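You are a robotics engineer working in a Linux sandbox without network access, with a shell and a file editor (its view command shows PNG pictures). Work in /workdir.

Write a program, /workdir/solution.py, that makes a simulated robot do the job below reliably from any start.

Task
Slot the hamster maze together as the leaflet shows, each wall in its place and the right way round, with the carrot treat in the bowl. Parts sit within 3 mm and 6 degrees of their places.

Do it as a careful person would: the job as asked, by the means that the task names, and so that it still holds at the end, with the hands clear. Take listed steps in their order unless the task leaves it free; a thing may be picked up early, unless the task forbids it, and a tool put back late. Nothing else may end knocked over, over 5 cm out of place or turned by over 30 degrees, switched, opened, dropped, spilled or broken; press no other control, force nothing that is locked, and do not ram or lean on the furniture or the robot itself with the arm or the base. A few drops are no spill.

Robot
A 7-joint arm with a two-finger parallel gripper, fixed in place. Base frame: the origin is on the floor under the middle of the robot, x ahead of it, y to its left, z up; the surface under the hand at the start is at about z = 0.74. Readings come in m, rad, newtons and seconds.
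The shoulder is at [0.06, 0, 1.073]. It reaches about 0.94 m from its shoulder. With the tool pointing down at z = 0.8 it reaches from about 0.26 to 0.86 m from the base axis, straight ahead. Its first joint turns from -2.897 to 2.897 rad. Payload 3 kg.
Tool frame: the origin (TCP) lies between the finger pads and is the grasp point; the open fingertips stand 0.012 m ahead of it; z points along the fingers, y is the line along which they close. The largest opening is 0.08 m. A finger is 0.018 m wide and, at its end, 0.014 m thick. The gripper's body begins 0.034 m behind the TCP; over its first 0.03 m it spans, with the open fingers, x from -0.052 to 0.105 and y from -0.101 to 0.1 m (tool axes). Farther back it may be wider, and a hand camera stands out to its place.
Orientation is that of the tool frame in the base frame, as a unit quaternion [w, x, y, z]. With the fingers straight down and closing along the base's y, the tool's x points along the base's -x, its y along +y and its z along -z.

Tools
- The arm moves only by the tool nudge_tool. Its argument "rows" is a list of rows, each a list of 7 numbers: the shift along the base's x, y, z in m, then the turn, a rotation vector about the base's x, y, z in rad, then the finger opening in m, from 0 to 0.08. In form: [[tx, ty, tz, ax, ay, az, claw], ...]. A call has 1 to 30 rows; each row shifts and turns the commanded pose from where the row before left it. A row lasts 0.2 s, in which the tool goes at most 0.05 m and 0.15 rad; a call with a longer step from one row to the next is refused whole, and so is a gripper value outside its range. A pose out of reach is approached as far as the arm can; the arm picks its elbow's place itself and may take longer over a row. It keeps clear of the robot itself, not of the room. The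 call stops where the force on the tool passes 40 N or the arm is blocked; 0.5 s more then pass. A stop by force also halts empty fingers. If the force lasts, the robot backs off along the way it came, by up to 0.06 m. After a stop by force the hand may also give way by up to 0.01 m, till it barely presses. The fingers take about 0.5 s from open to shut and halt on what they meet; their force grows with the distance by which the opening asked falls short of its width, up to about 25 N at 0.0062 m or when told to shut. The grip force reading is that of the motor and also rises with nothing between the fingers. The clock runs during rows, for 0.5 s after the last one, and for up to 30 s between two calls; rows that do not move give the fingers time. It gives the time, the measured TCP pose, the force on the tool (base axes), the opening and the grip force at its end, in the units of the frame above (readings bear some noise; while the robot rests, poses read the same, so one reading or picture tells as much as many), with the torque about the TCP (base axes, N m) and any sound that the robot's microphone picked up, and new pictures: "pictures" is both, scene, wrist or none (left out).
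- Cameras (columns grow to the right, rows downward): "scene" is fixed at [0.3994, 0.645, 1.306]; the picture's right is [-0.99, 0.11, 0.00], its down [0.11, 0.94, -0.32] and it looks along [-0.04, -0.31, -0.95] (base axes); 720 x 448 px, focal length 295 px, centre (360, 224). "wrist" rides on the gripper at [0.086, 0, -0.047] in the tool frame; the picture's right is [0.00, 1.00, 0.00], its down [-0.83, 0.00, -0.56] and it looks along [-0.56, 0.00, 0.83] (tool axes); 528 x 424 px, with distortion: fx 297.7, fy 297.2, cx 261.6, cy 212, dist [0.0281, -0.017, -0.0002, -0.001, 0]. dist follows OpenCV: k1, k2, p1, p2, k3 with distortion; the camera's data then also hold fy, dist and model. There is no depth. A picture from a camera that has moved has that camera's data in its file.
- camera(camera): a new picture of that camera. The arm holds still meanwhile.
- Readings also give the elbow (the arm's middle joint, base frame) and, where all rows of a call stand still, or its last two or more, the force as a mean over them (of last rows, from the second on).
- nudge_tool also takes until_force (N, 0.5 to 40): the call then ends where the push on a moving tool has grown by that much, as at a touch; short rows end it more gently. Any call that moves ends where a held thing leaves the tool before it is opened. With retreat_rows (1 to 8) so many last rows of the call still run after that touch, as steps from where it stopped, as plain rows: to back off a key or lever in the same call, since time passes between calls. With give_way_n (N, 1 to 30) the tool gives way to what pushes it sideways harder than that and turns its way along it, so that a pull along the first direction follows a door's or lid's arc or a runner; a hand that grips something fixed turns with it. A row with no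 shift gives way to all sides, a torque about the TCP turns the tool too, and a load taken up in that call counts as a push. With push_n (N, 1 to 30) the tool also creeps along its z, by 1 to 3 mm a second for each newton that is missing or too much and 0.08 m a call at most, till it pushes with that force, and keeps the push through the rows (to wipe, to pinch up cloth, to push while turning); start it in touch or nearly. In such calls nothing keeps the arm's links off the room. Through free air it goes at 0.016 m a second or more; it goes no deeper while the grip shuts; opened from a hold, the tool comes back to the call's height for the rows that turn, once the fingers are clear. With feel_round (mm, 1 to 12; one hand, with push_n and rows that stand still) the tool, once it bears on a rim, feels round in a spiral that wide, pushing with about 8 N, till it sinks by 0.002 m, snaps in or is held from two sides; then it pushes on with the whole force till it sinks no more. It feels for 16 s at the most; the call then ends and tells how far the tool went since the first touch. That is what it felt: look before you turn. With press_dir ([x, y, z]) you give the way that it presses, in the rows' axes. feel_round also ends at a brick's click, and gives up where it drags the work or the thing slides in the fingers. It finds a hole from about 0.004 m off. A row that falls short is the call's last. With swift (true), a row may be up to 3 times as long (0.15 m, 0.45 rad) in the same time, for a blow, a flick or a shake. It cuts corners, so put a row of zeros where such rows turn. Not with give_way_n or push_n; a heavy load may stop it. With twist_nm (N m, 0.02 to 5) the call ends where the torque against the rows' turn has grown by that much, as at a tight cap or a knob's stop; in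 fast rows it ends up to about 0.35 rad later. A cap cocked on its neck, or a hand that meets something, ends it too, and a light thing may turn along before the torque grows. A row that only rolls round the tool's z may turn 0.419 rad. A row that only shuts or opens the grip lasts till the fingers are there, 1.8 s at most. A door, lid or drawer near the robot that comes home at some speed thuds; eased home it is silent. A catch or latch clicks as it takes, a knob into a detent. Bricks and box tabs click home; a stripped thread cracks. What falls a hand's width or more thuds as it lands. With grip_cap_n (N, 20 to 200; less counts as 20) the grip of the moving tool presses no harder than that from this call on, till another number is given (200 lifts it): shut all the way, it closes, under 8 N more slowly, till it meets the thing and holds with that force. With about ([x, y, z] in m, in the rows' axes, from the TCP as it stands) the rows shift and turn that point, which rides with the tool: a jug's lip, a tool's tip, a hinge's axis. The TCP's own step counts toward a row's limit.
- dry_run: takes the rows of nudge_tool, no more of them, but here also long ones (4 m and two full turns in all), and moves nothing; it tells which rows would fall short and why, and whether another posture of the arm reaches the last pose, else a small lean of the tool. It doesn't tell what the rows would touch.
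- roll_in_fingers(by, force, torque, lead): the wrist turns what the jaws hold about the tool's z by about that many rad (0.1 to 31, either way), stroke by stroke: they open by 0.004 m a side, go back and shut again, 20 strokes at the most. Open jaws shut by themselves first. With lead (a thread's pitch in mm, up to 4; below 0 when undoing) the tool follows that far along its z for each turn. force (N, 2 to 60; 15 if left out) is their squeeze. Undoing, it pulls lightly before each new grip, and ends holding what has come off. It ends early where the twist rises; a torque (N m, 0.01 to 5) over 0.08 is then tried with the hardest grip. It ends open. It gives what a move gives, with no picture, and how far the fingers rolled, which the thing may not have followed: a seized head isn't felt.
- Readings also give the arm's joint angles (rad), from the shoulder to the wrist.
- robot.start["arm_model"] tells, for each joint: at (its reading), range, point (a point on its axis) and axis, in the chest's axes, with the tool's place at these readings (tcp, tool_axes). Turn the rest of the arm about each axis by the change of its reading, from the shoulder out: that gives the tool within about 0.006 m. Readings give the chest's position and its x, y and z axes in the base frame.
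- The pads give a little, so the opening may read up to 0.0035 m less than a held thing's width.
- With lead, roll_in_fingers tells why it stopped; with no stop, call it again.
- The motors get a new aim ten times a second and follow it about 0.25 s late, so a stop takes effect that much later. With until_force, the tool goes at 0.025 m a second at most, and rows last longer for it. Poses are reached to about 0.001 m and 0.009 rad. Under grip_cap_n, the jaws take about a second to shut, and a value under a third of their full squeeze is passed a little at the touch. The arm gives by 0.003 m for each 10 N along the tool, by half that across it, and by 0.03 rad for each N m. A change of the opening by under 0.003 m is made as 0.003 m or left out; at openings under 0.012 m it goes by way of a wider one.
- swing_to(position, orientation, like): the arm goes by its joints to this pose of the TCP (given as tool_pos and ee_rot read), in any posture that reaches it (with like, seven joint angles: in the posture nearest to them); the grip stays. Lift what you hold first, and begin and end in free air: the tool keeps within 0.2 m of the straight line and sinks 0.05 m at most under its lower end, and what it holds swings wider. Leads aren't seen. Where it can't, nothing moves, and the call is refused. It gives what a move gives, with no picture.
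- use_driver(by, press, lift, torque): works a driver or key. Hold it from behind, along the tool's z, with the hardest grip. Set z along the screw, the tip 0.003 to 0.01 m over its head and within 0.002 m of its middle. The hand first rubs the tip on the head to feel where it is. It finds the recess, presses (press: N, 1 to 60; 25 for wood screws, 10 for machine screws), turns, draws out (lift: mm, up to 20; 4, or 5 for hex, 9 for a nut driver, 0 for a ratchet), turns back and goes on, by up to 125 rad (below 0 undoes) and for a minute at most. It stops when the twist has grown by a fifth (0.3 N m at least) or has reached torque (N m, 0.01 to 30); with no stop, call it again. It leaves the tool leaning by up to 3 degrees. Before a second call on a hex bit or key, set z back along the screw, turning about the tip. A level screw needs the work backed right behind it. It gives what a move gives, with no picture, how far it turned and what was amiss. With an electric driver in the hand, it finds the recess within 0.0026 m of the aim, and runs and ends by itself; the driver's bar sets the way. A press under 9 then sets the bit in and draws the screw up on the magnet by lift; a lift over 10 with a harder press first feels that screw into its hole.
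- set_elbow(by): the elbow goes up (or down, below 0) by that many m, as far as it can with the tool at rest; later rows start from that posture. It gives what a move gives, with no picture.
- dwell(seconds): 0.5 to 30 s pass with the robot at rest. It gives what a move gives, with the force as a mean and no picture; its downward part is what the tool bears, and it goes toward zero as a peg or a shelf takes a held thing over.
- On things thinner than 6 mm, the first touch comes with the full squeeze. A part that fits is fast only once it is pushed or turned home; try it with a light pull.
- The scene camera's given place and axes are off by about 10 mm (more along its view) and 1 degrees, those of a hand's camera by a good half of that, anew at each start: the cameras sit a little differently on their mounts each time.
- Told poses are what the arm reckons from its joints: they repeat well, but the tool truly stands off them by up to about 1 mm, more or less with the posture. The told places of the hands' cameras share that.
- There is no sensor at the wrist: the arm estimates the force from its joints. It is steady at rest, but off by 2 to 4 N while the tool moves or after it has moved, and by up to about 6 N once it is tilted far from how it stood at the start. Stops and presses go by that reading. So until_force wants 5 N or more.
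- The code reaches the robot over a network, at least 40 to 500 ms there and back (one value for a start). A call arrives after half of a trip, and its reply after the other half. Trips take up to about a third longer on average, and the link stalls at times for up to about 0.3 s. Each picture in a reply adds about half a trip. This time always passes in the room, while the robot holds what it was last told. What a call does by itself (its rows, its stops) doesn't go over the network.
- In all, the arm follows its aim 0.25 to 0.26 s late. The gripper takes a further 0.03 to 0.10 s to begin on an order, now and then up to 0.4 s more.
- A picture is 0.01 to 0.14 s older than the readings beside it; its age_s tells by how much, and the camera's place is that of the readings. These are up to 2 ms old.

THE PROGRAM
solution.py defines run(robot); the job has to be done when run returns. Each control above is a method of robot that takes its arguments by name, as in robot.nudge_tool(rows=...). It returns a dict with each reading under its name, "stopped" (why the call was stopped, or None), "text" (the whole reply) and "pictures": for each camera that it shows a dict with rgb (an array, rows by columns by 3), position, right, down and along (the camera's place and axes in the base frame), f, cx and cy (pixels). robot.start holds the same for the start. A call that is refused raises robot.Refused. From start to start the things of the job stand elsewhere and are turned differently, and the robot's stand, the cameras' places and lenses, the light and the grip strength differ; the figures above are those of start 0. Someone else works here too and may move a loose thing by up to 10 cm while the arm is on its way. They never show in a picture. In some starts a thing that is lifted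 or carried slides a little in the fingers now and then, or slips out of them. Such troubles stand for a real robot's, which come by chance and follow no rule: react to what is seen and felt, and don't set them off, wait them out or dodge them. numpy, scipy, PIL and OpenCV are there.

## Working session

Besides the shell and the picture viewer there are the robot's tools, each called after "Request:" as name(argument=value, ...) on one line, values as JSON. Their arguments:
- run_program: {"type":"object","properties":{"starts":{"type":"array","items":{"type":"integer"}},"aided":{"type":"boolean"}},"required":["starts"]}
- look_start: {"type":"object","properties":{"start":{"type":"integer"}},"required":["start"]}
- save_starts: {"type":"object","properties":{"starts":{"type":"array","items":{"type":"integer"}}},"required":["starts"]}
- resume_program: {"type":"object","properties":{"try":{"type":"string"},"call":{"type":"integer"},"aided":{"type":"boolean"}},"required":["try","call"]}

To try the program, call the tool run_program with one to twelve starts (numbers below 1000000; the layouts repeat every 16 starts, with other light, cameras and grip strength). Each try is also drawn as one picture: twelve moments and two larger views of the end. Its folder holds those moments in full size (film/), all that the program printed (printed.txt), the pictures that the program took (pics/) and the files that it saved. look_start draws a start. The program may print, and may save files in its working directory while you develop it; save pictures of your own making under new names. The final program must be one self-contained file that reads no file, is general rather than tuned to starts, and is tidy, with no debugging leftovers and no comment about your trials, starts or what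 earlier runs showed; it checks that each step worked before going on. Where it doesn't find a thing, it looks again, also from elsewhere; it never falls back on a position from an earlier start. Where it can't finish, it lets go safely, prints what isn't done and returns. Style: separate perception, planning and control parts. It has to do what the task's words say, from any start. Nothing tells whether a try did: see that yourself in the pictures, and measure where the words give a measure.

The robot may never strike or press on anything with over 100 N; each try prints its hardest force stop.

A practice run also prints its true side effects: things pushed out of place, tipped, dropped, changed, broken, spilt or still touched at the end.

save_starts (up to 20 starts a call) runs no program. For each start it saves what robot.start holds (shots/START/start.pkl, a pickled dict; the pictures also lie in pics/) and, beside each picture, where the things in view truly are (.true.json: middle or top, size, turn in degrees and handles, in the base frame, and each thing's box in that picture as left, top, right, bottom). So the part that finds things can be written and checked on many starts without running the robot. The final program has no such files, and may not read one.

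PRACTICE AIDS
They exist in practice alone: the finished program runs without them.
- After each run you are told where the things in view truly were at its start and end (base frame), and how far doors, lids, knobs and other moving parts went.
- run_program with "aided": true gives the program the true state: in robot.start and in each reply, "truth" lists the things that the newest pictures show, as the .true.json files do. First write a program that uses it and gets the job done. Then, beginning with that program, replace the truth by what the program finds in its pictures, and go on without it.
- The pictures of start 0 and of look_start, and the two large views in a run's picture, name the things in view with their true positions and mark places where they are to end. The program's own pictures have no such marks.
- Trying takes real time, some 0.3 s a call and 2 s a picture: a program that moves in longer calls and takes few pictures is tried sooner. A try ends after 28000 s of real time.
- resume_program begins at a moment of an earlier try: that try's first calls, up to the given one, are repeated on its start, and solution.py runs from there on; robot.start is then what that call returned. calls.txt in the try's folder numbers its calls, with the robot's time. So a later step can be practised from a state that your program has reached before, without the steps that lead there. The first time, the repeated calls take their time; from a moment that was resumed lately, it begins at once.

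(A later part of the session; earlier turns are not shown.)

Request:
run_program(starts=[0,3,4,5,11,13,6,7], aided=true)

```text
start 0: the program ran to its end; ended at 116 s after 47 calls; force stops 0; side effects: none; picture: runs/012_start0/film.png
truly, at the start (base frame, m): green long wall middle [0.317, 0.566, 0.79], turned -45.0 degrees; yellow long wall middle [0.388, 0.637, 0.79], turned -45.0 degrees; blue long wall middle [0.282, 0.531, 0.79], turned -45.0 degrees; brown long wall middle [0.353, 0.602, 0.79], turned -45.0 degrees; brown cross wall middle [0.698, 0.193, 0.784], turned -45.0 degrees; red cross wall middle [0.762, 0.129, 0.784], turned -45.0 degrees; white cross wall middle [0.666, 0.225, 0.784], turned -45.0 degrees; pink cross wall middle [0.73, 0.161, 0.784], turned -45.0 degrees; brown cross wall middle [0.793, 0.098, 0.784], turned -45.0 degrees; green marker post middle [0.192, 0.522, 0.809], turned -45.0 degrees; red marker post middle [0.235, 0.479, 0.809], turned -45.0 degrees; treat bowl middle [0.281, 0.344, 0.762], turned 171.0 degrees; carrot treat middle [0.507, 0.158, 0.756], turned -131.0 degrees; hamster maze work board middle [0.5, 0.349, 0.752], turned -45.0 degrees; maze floor middle [0.524, 0.344, 0.757], turned -45.0 degrees
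truly, at the end (base frame, m): green long wall middle [0.317, 0.566, 0.79], turned -45.0 degrees; yellow long wall middle [0.388, 0.637, 0.79], turned -45.0 degrees; blue long wall middle [0.282, 0.531, 0.79], turned -45.0 degrees; brown long wall middle [0.353, 0.602, 0.79], turned -45.0 degrees; brown cross wall middle [0.698, 0.193, 0.784], turned -45.0 degrees; red cross wall middle [0.762, 0.129, 0.784], turned -45.0 degrees; white cross wall middle [0.666, 0.225, 0.784], turned -45.0 degrees; pink cross wall middle [0.73, 0.161, 0.784], turned -45.0 degrees; brown cross wall middle [0.793, 0.098, 0.784], turned -45.0 degrees; green marker post middle [0.192, 0.522, 0.809], turned -45.0 degrees; red marker post middle [0.235, 0.479, 0.809], turned -45.0 degrees; treat bowl middle [0.281, 0.344, 0.762], turned 171.0 degrees; carrot treat middle [0.507, 0.158, 0.756], turned -131.0 degrees; maze floor middle [0.524, 0.344, 0.757], turned -45.0 degrees; hamster maze work board middle [0.5, 0.349, 0.752], turned -45.0 degrees; leaflet middle [0.764, 0.547, 0.873], turned -47.0 degrees
#44 bowl: the bowl was not found
#47 Not done: the bowl is not in its place.
#47 Not done: the carrot is not in its place.
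#47 Not done: the blue long wall is not in its place.
#47 Not done: the brown long wall is not in its place.
#47 Not done: the green long wall is not in its place.
#47 Not done: the yellow long wall is not in its place.
#47 Not done: the white cross wall is not in its place.
#47 Not done: the red cross wall is not in its place.
#47 Not done: the brown cross wall is not in its place.
#47 Not done: the brown cross wall is not in its place.
#47 Not done: the pink cross wall is not in its place.
#47 Not done: the red post is not in its place.
#47 Not done: the green post is not in its place.
calls [31] pics 22 real 108

start 3: the program ran to its end; ended at 676 s after 387 calls; force stops 0; side effects: none; picture: runs/012_start3/film.png
truly, at the start (base frame, m): green long wall middle [0.388, 0.566, 0.79], turned -45.0 degrees; yellow long wall middle [0.459, 0.637, 0.79], turned -45.0 degrees; blue long wall middle [0.353, 0.531, 0.79], turned -45.0 degrees; brown long wall middle [0.424, 0.602, 0.79], turned -45.0 degrees; brown cross wall middle [0.769, 0.193, 0.784], turned -45.0 degrees; red cross wall middle [0.832, 0.129, 0.784], turned -45.0 degrees; white cross wall middle [0.737, 0.225, 0.784], turned -45.0 degrees; pink cross wall middle [0.8, 0.161, 0.784], turned -45.0 degrees; brown cross wall middle [0.864, 0.098, 0.784], turned -45.0 degrees; green marker post middle [0.263, 0.522, 0.809], turned -45.0 degrees; red marker post middle [0.305, 0.479, 0.809], turned -45.0 degrees; treat bowl middle [0.311, 0.359, 0.758], turned -20.0 degrees; carrot treat middle [0.624, 0.034, 0.747], turned -176.0 degrees
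truly, at the end (base frame, m): green long wall middle [0.539, 0.288, 0.794], turned -45.0 degrees; yellow long wall middle [0.582, 0.331, 0.794], turned -45.0 degrees; blue long wall middle [0.624, 0.373, 0.794], turned -45.0 degrees; brown long wall middle [0.666, 0.416, 0.794], turned -45.0 degrees; brown cross wall middle [0.688, 0.268, 0.8], turned -45.0 degrees; red cross wall middle [0.56, 0.395, 0.8], turned -45.0 degrees; white cross wall middle [0.603, 0.352, 0.8], turned -45.0 degrees; pink cross wall middle [0.645, 0.309, 0.8], turned -45.0 degrees; brown cross wall middle [0.518, 0.438, 0.8], turned -45.0 degrees; green marker post middle [0.427, 0.359, 0.814], turned -58.0 degrees; red marker post middle [0.581, 0.204, 0.813], turned -88.0 degrees; treat bowl middle [0.623, 0.245, 0.766], turned 27.0 degrees; carrot treat middle [0.624, 0.246, 0.765], turned 135.0 degrees; maze floor middle [0.595, 0.344, 0.757], turned -45.0 degrees; hamster maze work board middle [0.571, 0.349, 0.752], turned -45.0 degrees; leaflet middle [0.786, 0.563, 0.873], turned -45.0 degrees
#188 white cross wall: it slid in the fingers
#357 green post: the green post is no longer where it was
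#384 green post: the green post was not found
#387 Not done: the green post is not in its place.
calls [27, 26, 24, 32, 31, 21, 51, 21, 21, 21, 21, 22, 53] pics 140 real 621

start 4: the program ran to its end; ended at 632 s after 381 calls; force stops 0; side effects: none; picture: runs/012_start4/film.png
truly, at the start (base frame, m): green long wall middle [0.459, 0.496, 0.79], turned -45.0 degrees; yellow long wall middle [0.53, 0.566, 0.79], turned -45.0 degrees; blue long wall middle [0.424, 0.46, 0.79], turned -45.0 degrees; brown long wall middle [0.494, 0.531, 0.79], turned -45.0 degrees; brown cross wall middle [0.839, 0.122, 0.784], turned -45.0 degrees; red cross wall middle [0.903, 0.059, 0.784], turned -45.0 degrees; white cross wall middle [0.808, 0.154, 0.784], turned -45.0 degrees; pink cross wall middle [0.871, 0.091, 0.784], turned -45.0 degrees; brown cross wall middle [0.935, 0.027, 0.784], turned -45.0 degrees; green marker post middle [0.334, 0.451, 0.809], turned -45.0 degrees; red marker post middle [0.376, 0.409, 0.809], turned -45.0 degrees; treat bowl middle [0.453, 0.305, 0.762], turned -140.0 degrees; carrot treat middle [0.733, 0.112, 0.756], turned -51.0 degrees; maze floor middle [0.665, 0.274, 0.757], turned -45.0 degrees; hamster maze work board middle [0.641, 0.278, 0.752], turned -45.0 degrees
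truly, at the end (base frame, m): green long wall middle [0.609, 0.217, 0.794], turned -45.0 degrees; yellow long wall middle [0.652, 0.26, 0.794], turned -45.0 degrees; blue long wall middle [0.694, 0.302, 0.794], turned -45.0 degrees; brown long wall middle [0.737, 0.344, 0.794], turned -45.0 degrees; brown cross wall middle [0.759, 0.196, 0.8], turned -45.0 degrees; red cross wall middle [0.63, 0.323, 0.8], turned -45.0 degrees; white cross wall middle [0.673, 0.281, 0.8], turned -45.0 degrees; pink cross wall middle [0.716, 0.238, 0.8], turned -45.0 degrees; brown cross wall middle [0.588, 0.366, 0.8], turned -45.0 degrees; green marker post middle [0.499, 0.285, 0.813], turned -74.0 degrees; red marker post middle [0.652, 0.132, 0.813], turned -87.0 degrees; treat bowl middle [0.695, 0.175, 0.766], turned -79.0 degrees; carrot treat middle [0.695, 0.175, 0.765], turned -45.0 degrees; maze floor middle [0.665, 0.273, 0.757], turned -45.0 degrees; hamster maze work board middle [0.641, 0.278, 0.752], turned -45.0 degrees; leaflet middle [0.888, 0.497, 0.873], turned -40.0 degrees
calls [28, 24, 35, 21, 31, 17, 25, 45, 45, 21, 21, 30, 22] pics 136 real 637

start 5: the program ran to its end; ended at 531 s after 318 calls; force stops 0; side effects: none; picture: runs/012_start5/film.png
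truly, at the start (base frame, m): green long wall middle [0.424, 0.531, 0.79], turned -45.0 degrees; yellow long wall middle [0.494, 0.602, 0.79], turned -45.0 degrees; blue long wall middle [0.388, 0.496, 0.79], turned -45.0 degrees; brown long wall middle [0.459, 0.566, 0.79], turned -45.0 degrees; brown cross wall middle [0.804, 0.158, 0.784], turned -45.0 degrees; red cross wall middle [0.868, 0.094, 0.784], turned -45.0 degrees; white cross wall middle [0.772, 0.189, 0.784], turned -45.0 degrees; pink cross wall middle [0.836, 0.126, 0.784], turned -45.0 degrees; brown cross wall middle [0.899, 0.062, 0.784], turned -45.0 degrees; green marker post middle [0.298, 0.486, 0.809], turned -45.0 degrees; red marker post middle [0.341, 0.444, 0.809], turned -45.0 degrees; treat bowl middle [0.326, 0.337, 0.757], turned 36.0 degrees
truly, at the end (base frame, m): green long wall middle [0.573, 0.252, 0.794], turned -46.0 degrees; yellow long wall middle [0.614, 0.294, 0.794], turned -46.0 degrees; blue long wall middle [0.657, 0.336, 0.794], turned -46.0 degrees; brown long wall middle [0.838, 0.248, 0.844], turned -42.0 degrees; brown cross wall middle [0.688, 0.262, 0.835], turned -42.0 degrees; red cross wall middle [0.735, 0.219, 0.828], turned -41.0 degrees; white cross wall middle [0.772, 0.186, 0.839], turned -48.0 degrees; pink cross wall middle [0.837, 0.127, 0.784], turned -45.0 degrees; brown cross wall middle [0.856, 0.112, 0.864], turned -51.0 degrees; green marker post middle [0.298, 0.486, 0.809], turned -45.0 degrees; red marker post middle [0.341, 0.444, 0.809], turned -45.0 degrees; treat bowl middle [0.657, 0.208, 0.766], turned 77.0 degrees; carrot treat middle [0.659, 0.208, 0.77], turned -140.0 degrees; maze floor middle [0.628, 0.307, 0.757],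 turned -46.0 degrees; hamster maze work board middle [0.606, 0.313, 0.752], turned -45.0 degrees; leaflet middle [0.867, 0.498, 0.873], turned -51.0 degrees
#246 brown cross wall: it slid in the fingers
#286 brown cross wall: it slid in the fingers
#296 brown cross wall: it slid in the fingers
#315 brown cross wall: the brown cross wall was not found
#318 Not done: the brown cross wall is not in its place.
#318 Not done: the pink cross wall is not in its place.
#318 Not done: the red post is not in its place.
#318 Not done: the green post is not in its place.
calls [26, 25, 35, 20, 20, 20, 25, 21, 22, 88] pics 117 real 582

start 11: the program ran to its end; ended at 479 s after 308 calls; force stops 0; side effects: none; picture: runs/012_start11/film.png
truly, at the start (base frame, m): green long wall middle [0.317, 0.566, 0.79], turned -45.0 degrees; yellow long wall middle [0.388, 0.637, 0.79], turned -45.0 degrees; blue long wall middle [0.282, 0.531, 0.79], turned -45.0 degrees; brown long wall middle [0.353, 0.602, 0.79], turned -45.0 degrees; brown cross wall middle [0.698, 0.193, 0.784], turned -45.0 degrees; red cross wall middle [0.762, 0.129, 0.784], turned -45.0 degrees; white cross wall middle [0.666, 0.225, 0.784], turned -45.0 degrees; pink cross wall middle [0.73, 0.161, 0.784], turned -45.0 degrees; brown cross wall middle [0.793, 0.098, 0.784], turned -45.0 degrees; green marker post middle [0.192, 0.522, 0.809], turned -45.0 degrees; red marker post middle [0.235, 0.479, 0.809], turned -45.0 degrees; treat bowl middle [0.256, 0.433, 0.762], turned -34.0 degrees; carrot treat middle [0.477, 0.153, 0.756], turned -30.0 degrees
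truly, at the end (base frame, m): green long wall middle [0.468, 0.289, 0.794], turned -45.0 degrees; yellow long wall middle [0.511, 0.332, 0.794], turned -45.0 degrees; blue long wall middle [0.553, 0.374, 0.794], turned -45.0 degrees; brown long wall middle [0.596, 0.416, 0.794], turned -45.0 degrees; brown cross wall middle [0.447, 0.437, 0.8], turned -45.0 degrees; red cross wall middle [0.49, 0.395, 0.8], turned -45.0 degrees; white cross wall middle [0.532, 0.352, 0.8], turned -45.0 degrees; pink cross wall middle [0.574, 0.311, 0.8], turned -45.0 degrees; brown cross wall middle [0.617, 0.268, 0.8], turned -45.0 degrees; green marker post middle [0.358, 0.356, 0.814], turned -90.0 degrees; red marker post middle [0.511, 0.204, 0.813], turned -74.0 degrees; treat bowl middle [0.553, 0.246, 0.766], turned -109.0 degrees; carrot treat middle [0.553, 0.246, 0.765], turned -44.0 degrees; maze floor middle [0.524, 0.344, 0.757], turned -45.0 degrees; hamster maze work board middle [0.5, 0.349, 0.752], turned -45.0 degrees; leaflet middle [0.767, 0.503, 0.873], turned -40.0 degrees
calls [28, 25, 25, 21, 20, 21, 25, 21, 20, 21, 21, 22, 22] pics 108 real 428

start 13: the program ran to its end; ended at 630 s after 436 calls; force stops 0; side effects: none; picture: runs/012_start13/film.png
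truly, at the start (base frame, m): green long wall middle [0.625, 0.226, 0.79], turned -90.0 degrees; yellow long wall middle [0.725, 0.226, 0.79], turned -90.0 degrees; blue long wall middle [0.575, 0.226, 0.79], turned -90.0 degrees; brown long wall middle [0.675, 0.226, 0.79], turned -90.0 degrees; brown cross wall middle [0.63, -0.307, 0.784], turned -90.0 degrees; red cross wall middle [0.63, -0.397, 0.784], turned -90.0 degrees; white cross wall middle [0.63, -0.262, 0.784], turned -90.0 degrees; pink cross wall middle [0.63, -0.352, 0.784], turned -90.0 degrees; brown cross wall middle [0.63, -0.442, 0.784], turned -90.0 degrees; green marker post middle [0.505, 0.283, 0.809], turned -90.0 degrees; red marker post middle [0.505, 0.223, 0.809], turned -90.0 degrees; treat bowl middle [0.482, 0.169, 0.762], turned -143.0 degrees; carrot treat middle [0.418, -0.195, 0.747], turned 121.0 degrees
truly, at the end (base frame, m): green long wall middle [0.535, -0.077, 0.794], turned -90.0 degrees; yellow long wall middle [0.595, -0.077, 0.794], turned -90.0 degrees; blue long wall middle [0.655, -0.077, 0.794], turned -90.0 degrees; brown long wall middle [0.715, -0.077, 0.794], turned -90.0 degrees; brown cross wall middle [0.625, 0.043, 0.8], turned -90.0 degrees; red cross wall middle [0.625, -0.017, 0.8], turned -90.0 degrees; white cross wall middle [0.625, -0.077, 0.8], turned -90.0 degrees; pink cross wall middle [0.625, -0.137, 0.8], turned -90.0 degrees; brown cross wall middle [0.625, -0.197, 0.8], turned -90.0 degrees; green marker post middle [0.505, 0.049, 0.813], turned -135.0 degrees; red marker post middle [0.505, -0.167, 0.813], turned -119.0 degrees; treat bowl middle [0.565, -0.167, 0.766], turned -114.0 degrees; carrot treat middle [0.564, -0.168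, 0.765], turned 0.0 degrees; maze floor middle [0.614, -0.077, 0.757], turned -90.0 degrees; hamster maze work board middle [0.6, -0.057, 0.752], turned -90.0 degrees; leaflet middle [0.923, -0.163, 0.873], turned -95.0 degrees
#199 green long wall: the green long wall does not go into its place
calls [29, 28, 23, 31, 122, 31, 25, 21, 21, 23, 21, 22, 23] pics 162 real 666

start 6: the program ran to its end; ended at 600 s after 365 calls; force stops 0; side effects: none; picture: runs/012_start6/film.png
truly, at the start (base frame, m): green long wall middle [0.424, 0.531, 0.79], turned -45.0 degrees; yellow long wall middle [0.494, 0.602, 0.79], turned -45.0 degrees; blue long wall middle [0.388, 0.496, 0.79], turned -45.0 degrees; brown long wall middle [0.459, 0.566, 0.79], turned -45.0 degrees; brown cross wall middle [0.804, 0.158, 0.784], turned -45.0 degrees; red cross wall middle [0.868, 0.094, 0.784], turned -45.0 degrees; white cross wall middle [0.772, 0.19, 0.784], turned -45.0 degrees; pink cross wall middle [0.836, 0.126, 0.784], turned -45.0 degrees; brown cross wall middle [0.899, 0.062, 0.784], turned -45.0 degrees; green marker post middle [0.298, 0.486, 0.809], turned -45.0 degrees; red marker post middle [0.341, 0.444, 0.809], turned -45.0 degrees; treat bowl middle [0.317, 0.345, 0.757], turned 131.0 degrees; carrot treat middle [0.622, 0.081, 0.756], turned 142.0 degrees; maze floor middle [0.63, 0.309, 0.757], turned -45.0 degrees; hamster maze work board middle [0.606, 0.313, 0.752], turned -45.0 degrees
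truly, at the end (base frame, m): green long wall middle [0.573, 0.253, 0.794], turned -45.0 degrees; yellow long wall middle [0.615, 0.295, 0.794], turned -45.0 degrees; blue long wall middle [0.658, 0.337, 0.794], turned -45.0 degrees; brown long wall middle [0.7, 0.38, 0.794], turned -45.0 degrees; brown cross wall middle [0.552, 0.401, 0.8], turned -45.0 degrees; red cross wall middle [0.594, 0.358, 0.8], turned -45.0 degrees; white cross wall middle [0.637, 0.316, 0.8], turned -45.0 degrees; pink cross wall middle [0.679, 0.274, 0.8], turned -45.0 degrees; brown cross wall middle [0.722, 0.231, 0.8], turned -45.0 degrees; green marker post middle [0.463, 0.321, 0.813], turned -57.0 degrees; red marker post middle [0.616, 0.168, 0.813], turned -86.0 degrees; treat bowl middle [0.659, 0.21, 0.766], turned 161.0 degrees; carrot treat middle [0.658, 0.211, 0.765], turned 136.0 degrees; maze floor middle [0.63, 0.309, 0.757], turned -45.0 degrees; hamster maze work board middle [0.606, 0.313, 0.752], turned -45.0 degrees; leaflet middle [0.834, 0.507, 0.873], turned -48.0 degrees
calls [28, 25, 24, 31, 21, 53, 25, 18, 21, 21, 22, 30, 30] pics 133 real 615

start 7: the program ran to its end; ended at 714 s after 508 calls; force stops 0; side effects: none; picture: runs/012_start7/film.png
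truly, at the start (base frame, m): green long wall middle [0.388, 0.566, 0.79], turned -45.0 degrees; yellow long wall middle [0.459, 0.637, 0.79], turned -45.0 degrees; blue long wall middle [0.353, 0.531, 0.79], turned -45.0 degrees; brown long wall middle [0.424, 0.602, 0.79], turned -45.0 degrees; brown cross wall middle [0.769, 0.193, 0.784], turned -45.0 degrees; red cross wall middle [0.832, 0.129, 0.784], turned -45.0 degrees; white cross wall middle [0.737, 0.225, 0.784], turned -45.0 degrees; pink cross wall middle [0.8, 0.161, 0.784], turned -45.0 degrees; brown cross wall middle [0.864, 0.098, 0.784], turned -45.0 degrees; green marker post middle [0.263, 0.522, 0.809], turned -45.0 degrees; red marker post middle [0.305, 0.479, 0.809], turned -45.0 degrees; treat bowl middle [0.35, 0.445, 0.762], turned 90.0 degrees; carrot treat middle [0.618, 0.075, 0.756], turned -4.0 degrees; maze floor middle [0.595, 0.344, 0.757], turned -45.0 degrees; hamster maze work board middle [0.571, 0.349, 0.752], turned -45.0 degrees
truly, at the end (base frame, m): green long wall middle [0.539, 0.288, 0.794], turned -45.0 degrees; yellow long wall middle [0.581, 0.331, 0.794], turned -45.0 degrees; blue long wall middle [0.623, 0.373, 0.794], turned -45.0 degrees; brown long wall middle [0.666, 0.416, 0.794], turned -45.0 degrees; brown cross wall middle [0.518, 0.437, 0.8], turned -45.0 degrees; red cross wall middle [0.56, 0.395, 0.8], turned -45.0 degrees; white cross wall middle [0.603, 0.352, 0.8], turned -45.0 degrees; pink cross wall middle [0.645, 0.31, 0.8], turned -45.0 degrees; brown cross wall middle [0.687, 0.267, 0.8], turned -45.0 degrees; green marker post middle [0.428, 0.356, 0.813], turned -58.0 degrees; red marker post middle [0.581, 0.204, 0.813], turned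 -87.0 degrees; treat bowl middle [0.623, 0.246, 0.766], turned 30.0 degrees; carrot treat middle [0.624, 0.246, 0.765], turned 45.0 degrees; maze floor middle [0.595, 0.344, 0.757], turned -45.0 degrees; hamster maze work board middle [0.571, 0.349, 0.752], turned -45.0 degrees; leaflet middle [0.807, 0.573, 0.873], turned -41.0 degrees
#175 brown long wall: the brown long wall does not go into its place
#215 brown long wall: it slid in the fingers
#387 brown cross wall: it slid in the fingers
calls [37, 25, 24, 152, 20, 32, 25, 21, 21, 54, 21, 30, 30] pics 188 real 784
```

```bash
cd /workdir && cat runs/012_start0/log.txt | cut -c1-200 | head -70
```

```text
   #1 nudge t4 at[ -0.1 -30.1 224.2] off[-0.1  0.3 -0.2] [-0.   0.1  0.2] F[-1.8 -0.9  0.9] gap 79.9 q3 -0.25 
   #3 nudge t6 at[109.7   9.1 189.2] off[-0.3  0.1 -0.4] [ 0.2  0.1 -0.1] F[-1.9 -2.2  0.6] gap 79.9 q3 -0.32 
   #5 nudge t10 at[-109.8    8.8  189.1] off[ 0.2 -0.2 -0.5] [ 0.2  0.  -0.1] F[ 0.5 -1.6 -1.8] gap 79.9 q3 -0.23 
   #7 nudge t14 at[ 13.6 -19.6 147.9] off[ 0.4  0.4 -0.1] [ 0.  -0.1 -0.2] F[-0.8 -0.8  1.2] gap 79.9 q3 -0.06 
   #9 nudge t19 at[ -9.  -29.7 147.5] off[ 0.4 -0.4 -0.5] [-0.   0.2 -0.1] F[ 0.2  0.2 -0.2] gap 79.9 q3 -0.33 
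board [523.7 344.4 765.6] [ -0.    0.1 -45. ] quality 0.79 mount [-2.1 -1.  -0.3] [-0.8  0.2 -0.7]
   #11 nudge t23 at[226.5  -0.2 146.5] off[ 0.7 -0.2 -0.7] [0.1 0.1 0.1] F[-2.3 -0.2  0.8] gap 79.9 q3 -0.50 
 in slot pic5 0.75 [185.  16. -16.]
 in slot pic5 0.59 [320.   15.9 -16. ]
 in slot pic5 0.25 [365.  16. -16.]
 in slot pic5 0.70 [230.  16. -16.]
 in slot pic5 0.62 [275.   15.9 -16. ]
rack [('white', [185.0, 16.0], 90), ('red', [320.0, 15.9], 90), ('brown', [365.0, 16.0], 90), ('brown', [230.0, 16.0], 90), ('pink', [275.0, 15.9], 90)]
   #13 nudge t28 at[-302.9   -4.3  186.3] off[ 0.1 -0.1 -0.9] [ 0.1  0.  -0.1] F[ 0.4 -1.1  2.2] gap 79.9 q3 -0.07 
 in slot pic6 0.61 [-303.1  -39.   -16. ]
 in slot pic6 0.59 [-302.9   61.   -16. ]
 in slot pic6 0.55 [-303.   11.  -16.]
 in slot pic6 0.72 [-303.  111.  -16.]
rack [('blue', [-303.1, -39.0], 0), ('brown', [-302.9, 61.0], 0), ('green', [-303.0, 11.0], 0), ('yellow', [-303.0, 111.0], 0)]
   #15 nudge t32 at[-330.1 -122.1  197.7] off[-0.1  0.1 -0.3] [ 0.1  0.  -0.1] F[-1.7  0.4  1.3] gap 79.9 q3 -0.01 
== bowl (call 16)
   #17 nudge t34 at[-219.9 -199.2  202.5] off[ 0.1  0.  -0.7] [ 0.1  0.  -0.1] F[-1.8  0.8 -0.2] gap 79.9 q3 -0.13 
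   #19 nudge t37 at[-194.3 -173.8  105. ] off[-0.1 -0.3 -1.1] [ 0. -0. -0.] F[0.6 0.8 1.9] gap 79.9 q3 -0.10 
   #21 nudge t40 at[-143.5 -144.7  105.6] off[ 0.4 -0.4 -0.5] [-0.1 -0.1  0.1] F[-1.8  0.9  1. ] gap 79.9 q3 -0.14 
 locate pic10 0.36 c[-169.  -168.8   -4. ] yaw -0.7 roll 7.5 pitch -10.8
   #23 nudge t61 at[-419.2 -199.8  202.7] off[ 0.8 -0.6 -0.5] [-0.1 -0.1  0.1] F[0.6 0.1 0.1] gap 79.9 q3 0.24 
   #25 nudge t65 at[-219.     0.5  202.3] off[ 1.  -0.3 -0.9] [-0.1 -0.1  0.1] F[-0.6 -1.4  0.4] gap 79.9 q3 -0.06 
   #27 nudge t68 at[   1.  -199.5  202.2] off[ 1.  -0.3 -1. ] [-0.1 -0.1  0.1] F[-1.8  0.4  1.5] gap 79.9 q3 -0.29 
   #29 nudge t71 at[-207.6 -174.9  105.4] off[ 0.9  0.1 -0.7] [ 0.1 -0.  -0.1] F[ 1.  -1.7  3.2] gap 79.9 q3 0.11 
   #31 nudge t74 at[-157.2 -145.8  105.9] off[ 0.9  0.1 -0.2] [ 0.2 -0.2  0.1] F[-1.6 -1.7  0.9] gap 79.9 q3 0.07 
 locate pic15 0.33 c[-176.1 -166.3   -6. ] yaw 0.9 roll -173.0 pitch 13.9
   #33 nudge t94 at[-419.     0.1  202.6] off[ 1.  -0.7 -0.6] [-0.1  0.   0. ] F[ 2.1 -1.   2.6] gap 79.9 q3 0.09 
   #35 nudge t98 at[  1.1   0.4 202.5] off[ 1.1 -0.4 -0.7] [-0.1  0.   0. ] F[-0.2 -1.8  1.1] gap 79.9 q3 -0.11 
   #37 nudge t101 at[ 171.2 -199.9  202.7] off[ 1.2 -0.7 -0.5] [-0. -0.  0.] F[-1.1  0.3  0.7] gap 79.9 q3 -0.39 
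   #39 nudge t104 at[170.9   0.1 202.8] off[ 0.9 -0.7 -0.4] [-0.1  0.   0. ] F[-0.  -1.7  1.8] gap 79.9 q3 -0.28 
   #41 nudge t108 at[ 381.  -199.5  202.8] off[ 1.  -0.3 -0.4] [-0. -0.  0.] F[-1.  -0.1  0.4] gap 79.9 q3 -0.45 
   #43 nudge t110 at[380.5   0.2 202.5] off[ 0.5 -0.6 -0.7] [-0. -0.  0.] F[ 0.4 -1.1  1.4] gap 79.9 q3 -0.32 
>> bowl: the bowl was not found
   #45 nudge t112 at[380.5   0.2 202.6] off[ 0.5 -0.6 -0.6] [-0. -0.  0.] F[ 0.5 -0.9  1.4] gap 79.9 q3 -0.32 
   #46 nudge t112 at[380.5   0.2 202.6] off[ 0.5 -0.6 -0.6] [-0. -0.  0.] F[ 0.6 -1.   1.4] gap 79.9 q3 -0.32 
   #47 nudge t116 at[  0.3 -30.8 224.8] off[ 0.3 -0.4  0.4] [-0.  -0.1 -0.2] F[ 1.8 -2.1  0.1] gap 79.9 q3 -0.23 
>> Not done: the bowl is not in its place.
>> Not done: the carrot is not in its place.
>> Not done: the blue long wall is not in its place.
>> Not done: the brown long wall is not in its place.
>> Not done: the green long wall is not in its place.
>> Not done: the yellow long wall is not in its place.
>> Not done: the white cross wall is not in its place.
>> Not done: the red cross wall is not in its place.
>> Not done: the brown cross wall is not in its place.
>> Not done: the brown cross wall is not in its place.
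>> Not done: the pink cross wall is not in its place.
>> Not done: the red post is not in its place.
>> Not done: the green post is not in its place.
```

```bash
cd /workdir && awk '/== brown cross wall/{n++} n==2' runs/012_start5/log.txt | cut -c1-210
```

```text
== brown cross wall (call 230)
 take c[365.   16.2  19. ] yaw 90.0 roll 0.0 pitch -0.0 hold [-60.   0.  50.] lean -0 TRUE c[364.2  15.7  17.8] yaw 0 tilt 0 z[-16.  54.]
   #231 nudge t387 at[364.5 -43.1  75.3] off[-0.5  0.8 -0.7] [ 0.   0.1 -0.1] F[-1.4 -1.1 -0.7] gap 24.1 q3 0.18 
   #232 nudge t390 at[365.  -43.4  33.5] off[-0.   0.4 -0.5] [ 0.   0.1 -0.1] F[-1.3 -1.6  0. ] gap 24.1 q3 0.17 
   #233 nudge t391 at[365.  -43.4  33.6] off[-0.   0.4 -0.4] [ 0.   0.1 -0.1] F[-1.3 -1.5  0. ] gap 4.0 q3 0.17 
   #235 nudge t392 at[364.6 -43.3  48.6] off[-0.4  0.5 -0.4] [ 0.   0.1 -0.1] F[-1.7 -0.4 -0.8] gap 4.0 q3 0.18 
   #236 nudge t396 at[119.4 -47.8 149.6] off[-0.6  0.8 -0. ] [-0.   0.1 -0.1] F[-1.3 -0.6 -1.2] gap 4.0 q3 0.29 
  pic86 measure 0.99 True slid [ 0.2  0.  -0.1] [0. 0. 0.]
  sight c[119.9  11.6 135.1] yaw 89.8 roll 0.0 pitch -0.0 TRUE c[119.7  11.4 134. ] yaw 0 tilt 0 z[100. 170.]
   #238 nudge t398 at[120.3 -48.  123.7] off[0.  1.2 0.2] [ 0.1  0.1 -0.4] F[-0.8 -0.1 -1.2] gap 4.0 q3 0.28 
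  pic87 measure 0.99 True slid [-0.6  0.  -0.4] [ 0.  -0.3  0. ]
  sight c[120.8  12.2 109.3] yaw 89.8 roll 0.0 pitch -0.3 TRUE c[119.7  11.4 108. ] yaw 0 tilt 0 z[ 74. 144.]
   #240 nudge t400 at[119.9 -49.3 123.2] off[ 0.2  1.1 -0.3] [-0.1  0.3 -0.1] F[-0.4  0.4 -1.5] gap 4.0 q3 0.28 
  pic88 measure 0.99 True slid [-1.5  0.  -0.3] [ 0.  -0.5  0. ]
  sight c[119.5  11.6 108.3] yaw 90.3 roll 0.2 pitch -0.0 TRUE c[119.   10.7 107. ] yaw 0 tilt 1 z[ 72. 144.]
   #242 nudge t401 at[119.3 -49.9 123.9] off[-0.5  1.  -0.3] [-0.3  0.  -0.1] F[-0.9 -0.5 -1.8] gap 4.0 q3 0.28 
   #243 nudge t406 at[119.9 -49.4  57.5] off[ 0.2  1.6 -0.3] [-0.1  0.1 -0.1] F[-1.1  1.7 -0.6] gap 4.0 q3 0.24 TOUCH
  pic89 measure 0.98 True slid [-2.1  0.  -0.6] [ 0.  -0.7  0. ]
  sight c[120.3  12.2  43. ] yaw 89.8 roll -0.2 pitch -0.2 TRUE c[119.6  10.   41. ] yaw 0 tilt 0 z[ 6. 78.]
   #245 nudge t409 at[120.  -48.9  50. ] off[ 0.1  0.5 -7.5] [ 0.2 -0.1 -0.3] F[-2.  -1.3  3.2] gap 4.0 q3 0.24 
  pic90 measure 0.98 False slid [-2.1  0.  -0.6] [ 0.  -0.7  0. ]
>> brown cross wall: it slid in the fingers
 rack
   #247 nudge t416 at[314.7 -45.9  95.5] off[-0.1 -0.9 -2.3] [-0.1 -0.1  0.3] F[-1.6  1.2 -0.1] gap 4.0 q3 0.20 
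   #248 nudge t420 at[315.3 -45.   47.7] off[ 0.5  0.1 11.9] [ 0.3 -0.1  0.4] F[-2.1 -0.6  0.1] gap 4.0 q3 0.19 TOUCH
   #249 nudge t422 at[315.3 -45.3  47.7] off[-0.1 -0.4 -0. ] [-0.1 -0.1  0. ] F[-2.9 -2.3 10. ] gap 4.0 q3 0.19 
   #251 nudge t424 at[313.9 -45.6  48.6] off[-1.4 -0.3 -7.1] [-0.4  0.   0. ] F[-1.6 -0.4 -1.8] gap 4.0 q3 0.19 
  pic92 measure 1.00 True slid [-1.6  0.  -0.9] [ 0.  -0.7  0. ]
  sight c[314.1  16.7  34.8] yaw 90.3 roll -0.1 pitch -0.3 TRUE c[313.3  14.3  32.8] yaw 0 tilt 0 z[-2. 69.]
   #253 nudge t426 at[319.9 -46.7  51.4] off[-1.  -0.7 -6.9] [-0.  -0.1 -0.1] F[-1.8 -0.3 -0.9] gap 4.0 q3 0.18 
  pic93 measure 1.00 True slid [-1.6  0.  -0.9] [ 0.  -0.7  0. ]
  sight c[320.6  15.7  37.2] yaw 89.8 roll -0.1 pitch -0.3 TRUE c[319.7  12.2  34.8] yaw 0 tilt 0 z[ 1. 72.]
   #255 nudge t427 at[319.4 -46.   51.8] off[-1.1 -0.5 -6.6] [-0.2  0.2 -0.3] F[-1.6 -0.1 -0.7] gap 4.0 q3 0.18 
  pic94 measure 1.00 True slid [-1.5  0.  -1. ] [ 0.  -0.7  0. ]
  sight c[320.   16.1  37.3] yaw 89.8 roll 0.1 pitch 0.1 TRUE c[319.   12.9  34.8] yaw 0 tilt 1 z[ 0. 73.]
   #257 nudge t429 at[319.4 -46.   50.7] off[-1.2 -0.4 -7.2] [-0.3  0.3 -0.4] F[-1.3 -0.3 -0.9] gap 4.0 q3 0.18 
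   #258 nudge t432 at[319.7 -46.2  35.5] off[-0.9 -0.6  5.9] [-0.3  0.3 -0.3] F[-2.3 -1.   0.1] gap 4.0 q3 0.18 TOUCH
  pic95 measure 0.99 True slid [-1.9  0.  -1.3] [ 0. -1.  0.]
  sight c[320.4  16.1  21.2] yaw 90.0 roll 0.1 pitch -0.3 TRUE c[319.7  13.6  18.8] yaw 0 tilt 1 z[-16.  56.]
   #260 nudge t434 at[320.1 -45.6  33.6] off[ 0.4  0.6 -1.9] [ 0.2 -0.2  0. ] F[-2.9 -3.2  3.3] gap 4.0 q3 0.18 
  pic96 measure 1.00 True slid [-2.3  0.  -1.4] [ 0.  -1.3  0. ]
  sight c[320.6  17.1  19.7] yaw 90.0 roll 0.0 pitch -0.7 TRUE c[319.7  13.6  17.8] yaw 0 tilt 0 z[-16.  54.]
   #262 nudge t437 at[320.  -45.5  33.8] off[-0.1  0.1  0.2] [-0.1  0.  -0. ] F[-0.9 -0.8  0.1] gap 13.0 q3 0.18 
   #263 nudge t438 at[319.5 -46.1  70.9] off[-0.6 -0.5 -2.7] [-0.1  0.  -0. ] F[-2.1 -0.1 -1.2] gap 13.0 q3 0.18 
   #264 nudge t441 at[262.8  -6.7 173.1] off[-0.5 -0.5 -1.7] [ 0.1 -0.1  0. ] F[-2.6  0.6 -0.2] gap 13.0 q3 0.05 
   #266 nudge t444 at[295.3 -94.8 172.9] off[-0.5 -0.1 -1.9] [-0.2  0.1  0.3] F[-1.8  0.1  0.2] gap 13.0 q3 0.27 
 in slot pic98 0.56 [320.  14. -16.]
 take c[320.  14.  19.] yaw 90.0 roll 0.0 pitch -0.0 hold [-50.   0.  50.] lean -0 TRUE c[319.7  13.6  17.8] yaw 0 tilt 0 z[-16.  54.]
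   #268 nudge t448 at[319.8 -35.8  73.8] off[-0.2  0.2 -2.2] [-0.2  0.2  0.2] F[-0.8 -0.2  0.4] gap 24.1 q3 0.15 
   #269 nudge t450 at[320.1 -36.4  32. ] off[ 0.1 -0.4 -2. ] [-0.2  0.2  0.2] F[-1.5 -0.8  0.7] gap 24.1 q3 0.15 
   #270 nudge t452 at[320.1 -36.4  32.1] off[ 0.1 -0.4 -1.9] [-0.2  0.2  0. ] F[-1.8 -0.8  0.8] gap 4.0 q3 0.15 
   #272 nudge t453 at[319.9 -36.9  47.1] off[-0.1 -0.9 -1.9] [-0.2  0.2  0.3] F[-1.8 -0.6 -0.7] gap 4.0 q3 0.15 
   #273 nudge t457 at[119.2 -39.8 146.2] off[-0.8 -0.3 -2. ] [-0.1  0.1  0.2] F[-0.8 -0.6  0.5] gap 4.0 q3 0.22 
  pic100 measure 1.00 True slid [-1.4  0.  -0.3] [ 0.  -0.5  0. ]
  sight c[119.3  12.3 133. ] yaw 90.1 roll 0.0 pitch -0.3 TRUE c[119.   10.7 132. ] yaw 0 tilt 0 z[ 97. 168.]
   #275 nudge t459 at[119.9 -40.8 122.6] off[-0.7 -0.1 -1.9] [0.2 0.1 0.3] F[-1.1 -0.7  0.9] gap 4.0 q3 0.21 
  pic101 measure 1.00 True slid [-1.6  0.  -0.4] [ 0.  -0.5  0. ]
  sight c[119.7  11.3 109.7] yaw 90.1 roll 0.0 pitch -0.4 TRUE c[119.    9.3 108. ] yaw 0 tilt 0 z[ 74. 145.]
   #277 nudge t461 at[120.7 -41.  122.3] off[-0.1 -0.1 -1.9] [-0.1 -0.1 -0. ] F[-1.3 -1.1  0.4] gap 4.0 q3 0.21 
  pic102 measure 1.00 True slid [-1.9  0.  -0.5] [ 0.  -0.6  0. ]
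  sight c[121.2  11.1 108.9] yaw 89.6 roll -0.2 pitch 0.2 TRUE c[120.4   9.3 107. ] yaw 0 tilt 1 z[ 72. 145.]
   #279 nudge t462 at[119.5 -41.4 122.3] off[-0.6 -0.3 -1.7] [-0.1  0.3 -0.1] F[-1.2 -1.2 -0.7] gap 4.0 q3 0.21 
   #280 nudge t466 at[119.2 -40.4  55.8] off[-0.8  0.6 -0.5] [ 0.1  0.2 -0.1] F[-0.6  1.7  0.5] gap 4.0 q3 0.19 
   #281 nudge t468 at[119.3 -40.2  48.3] off[-0.8  0.8  4. ] [-0.   0.2 -0.1] F[-1.3 -0.2  0.4] gap 4.0 q3 0.19 TOUCH
  pic103 measure 1.00 True slid [-3.   0.  -1.2] [ 0.  -1.4  0. ]
  sight c[119.4  12.5  35.7] yaw 90.0 roll 0.3 pitch -0.9 TRUE c[118.9  10.8  34. ] yaw 0 tilt 0 z[ 0. 70.]
   #283 nudge t471 at[119.  -41.9  48.5] off[-0.2  1.9  0.2] [ 0.2 -0.4  0.1] F[-1.1  7.   3.6] gap 4.0 q3 0.18 
  pic104 measure 1.00 True slid [-2.5  0.  -1.3] [ 0.  -1.4  0. ]
  sight c[119.5  11.6  36.5] yaw 90.0 roll -0.2 pitch -1.2 TRUE c[118.2   8.6  35. ] yaw 0 tilt 0 z[ 0. 72.]
   #285 nudge t474 at[120.1 -44.7 123.3] off[ 1.1 -2.8 -3. ] [-0.4  0.2  0.3] F[-2.1 -1.6 -1.9] gap 4.0 q3 0.21 
  pic105 measure 1.00 False slid [-2.5  0.  -1.3] [ 0.  -1.4  0. ]
>> brown cross wall: it slid in the fingers
 rack
   #287 nudge t482 at[315.7 -38.2  93.9] off[ 0.9 -2.3 -2.4] [0.7 0.5 0. ] F[-0.8 -0.5  2.8] gap 4.0 q3 0.15 
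   #288 nudge t484 at[316.5 -39.   67.5] off[ 1.7 -3.1 33.2] [1.  1.5 0.5] F[-1.3  0.3  1.5] gap 4.0 q3 0.15 TOUCH
   #289 nudge t486 at[317.2 -38.   58.5] off[ 0.7  1.  -9. ] [1.2 0.4 0.1] F[-1.1 -2.5  6. ] gap 4.0 q3 0.16 
   #291 nudge t488 at[316.6 -38.7  62.6] off[-0.6 -0.6 -3.9] [-1.2 -0.1 -0.1] F[-0.8 -1.5 -0.4] gap 4.0 q3 0.15 
  pic107 measure 0.97 True slid [-0.9  0.   0.2] [ 0.  -0.1  0. ]
  sight c[315.9  16.1  36.1] yaw 90.5 roll 1.6 pitch 1.0 TRUE c[316.2  12.9  67.8] yaw 1 tilt 18 z[  4. 134.]
   #293 nudge t490 at[318.1 -40.1  63.2] off[-1.9 -1.5 -3.3] [-1.  -0.1 -0.2] F[-2.  -2.1  1. ] gap 4.0 q3 0.15 
  pic108 measure 0.99 True slid [-1.7  0.  -0. ] [ 0.  -0.5  0. ]
  sight c[318.7  15.7  37.6] yaw 90.0 roll 0.1 pitch -0.3 TRUE c[317.6  11.5  68.8] yaw 0 tilt 19 z[  4. 136.]
   #295 nudge t491 at[320.3 -39.2  62.7] off[-1.1 -1.  -3.5] [-0.8 -0.2 -0.2] F[-1.3 -1.9  0.1] gap 4.0 q3 0.15 
  pic109 measure 0.99 False slid [-1.7  0.  -0. ] [ 0.  -0.5  0. ]
>> brown cross wall: it slid in the fingers
   #297 nudge t493 at[320.9 -39.2  58.2] off[-0.5 -1.  22.2] [-0.3  0.   0. ] F[-1.6 -2.   0.9] gap 4.0 q3 0.15 TOUCH
   #298 nudge t494 at[320.8 -38.5  58.2] off[-0.1  0.6  0. ] [-0.7 -0.7 -0.5] F[-1.5 -0.9  0. ] gap 13.0 q3 0.14 
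   #299 nudge t496 at[320.  -38.3  97.7] off[-0.9  0.9 -0.5] [-0.8 -0.7 -0.5] F[-1.6 -0.3 -2. ] gap 13.0 q3 0.14 
   #300 nudge t497 at[320.1 -38.2  97.6] off[-0.8  1.  -0.6] [-0.8 -0.7 -0.5] F[-1.6 -0.3 -2. ] gap 24.8 q3 0.14 
   #301 nudge t498 at[320.4 -38.6 159.3] off[-0.5  0.5 -0.7] [-0.8 -0.7 -0.5] F[-1.7  0.3 -1.7] gap 24.8 q3 0.15 
   #302 nudge t501 at[215.6 -67.4 299.7] off[-0.6  0.6 -0.9] [-0.8 -0.4 -0. ] F[-1.1 -1.6 -0.1] gap 24.8 q3 0.25 
   #304 nudge t504 at[ 35.9  25.  307.9] off[-0.8  1.  -0.7] [-0.6 -0.7 -0.3] F[-0.6 -0.4 -0.7] gap 24.8 q3 0.16 
 floor moved [ 0.5 -2.8  0. ] [ 0.   0.  -0.5]
 overview pics 110 111
   #306 nudge t507 at[ 52.1   1.7 257.9] off[-0.2  0.9 -0.7] [-0.7 -0.6 -0.2] F[-1.8 -0.2 -1.4] gap 24.8 q3 0.21 
   #308 nudge t510 at[134.5 -32.1 246.1] off[-0.4  1.2 -0.4] [-0.4 -0.7  0.2] F[-1.6 -0.6 -0.8] gap 24.8 q3 0.31 
   #310 nudge t513 at[ -9.3   7.2 246.3] off[-0.2  1.  -0.2] [-0.4 -0.5 -0.7] F[-0.4 -1.2 -0.3] gap 24.8 q3 0.20 
   #312 nudge t518 at[109.8   8.7 260.8] off[ 0.4  0.8 -0.7] [ 0.7 -0.7 -0.3] F[-1.5  0.1 -0.9] gap 24.8 q3 0.46 
   #314 nudge t525 at[ 37.8   9.4 261.3] off[-0.2  1.5 -0.3] [-0.7  0.8 -0.5] F[-1.2  0.5 -0.6] gap 24.8 q3 0.04 
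looked round, pics 110 116 [73.7  7.9 69.1]
>> brown cross wall: the brown cross wall was not found
   #316 nudge t526 at[ 37.8   9.4 261.4] off[-0.2  1.5 -0.2] [-0.7  0.8 -0.5] F[-1.1  0.6 -0.5] gap 37.1 q3 0.04 
   #317 nudge t527 at[ 37.8   9.4 261.4] off[-0.2  1.5 -0.2] [-0.7  0.8 -0.5] F[-1.1  0.5 -0.4] gap 37.1 q3 0.04 
   #318 nudge t531 at[ -0.4 -29.3 224.2] off[-0.4  1.1 -0.2] [-0.7 -1.  -0.4] F[-1.3 -0.2 -0.4] gap 37.1 q3 0.24 
>> Not done: the brown cross wall is not in its place.
>> Not done: the pink cross wall is not in its place.
>> Not done: the red post is not in its place.
>> Not done: the green post is not in its place.
```

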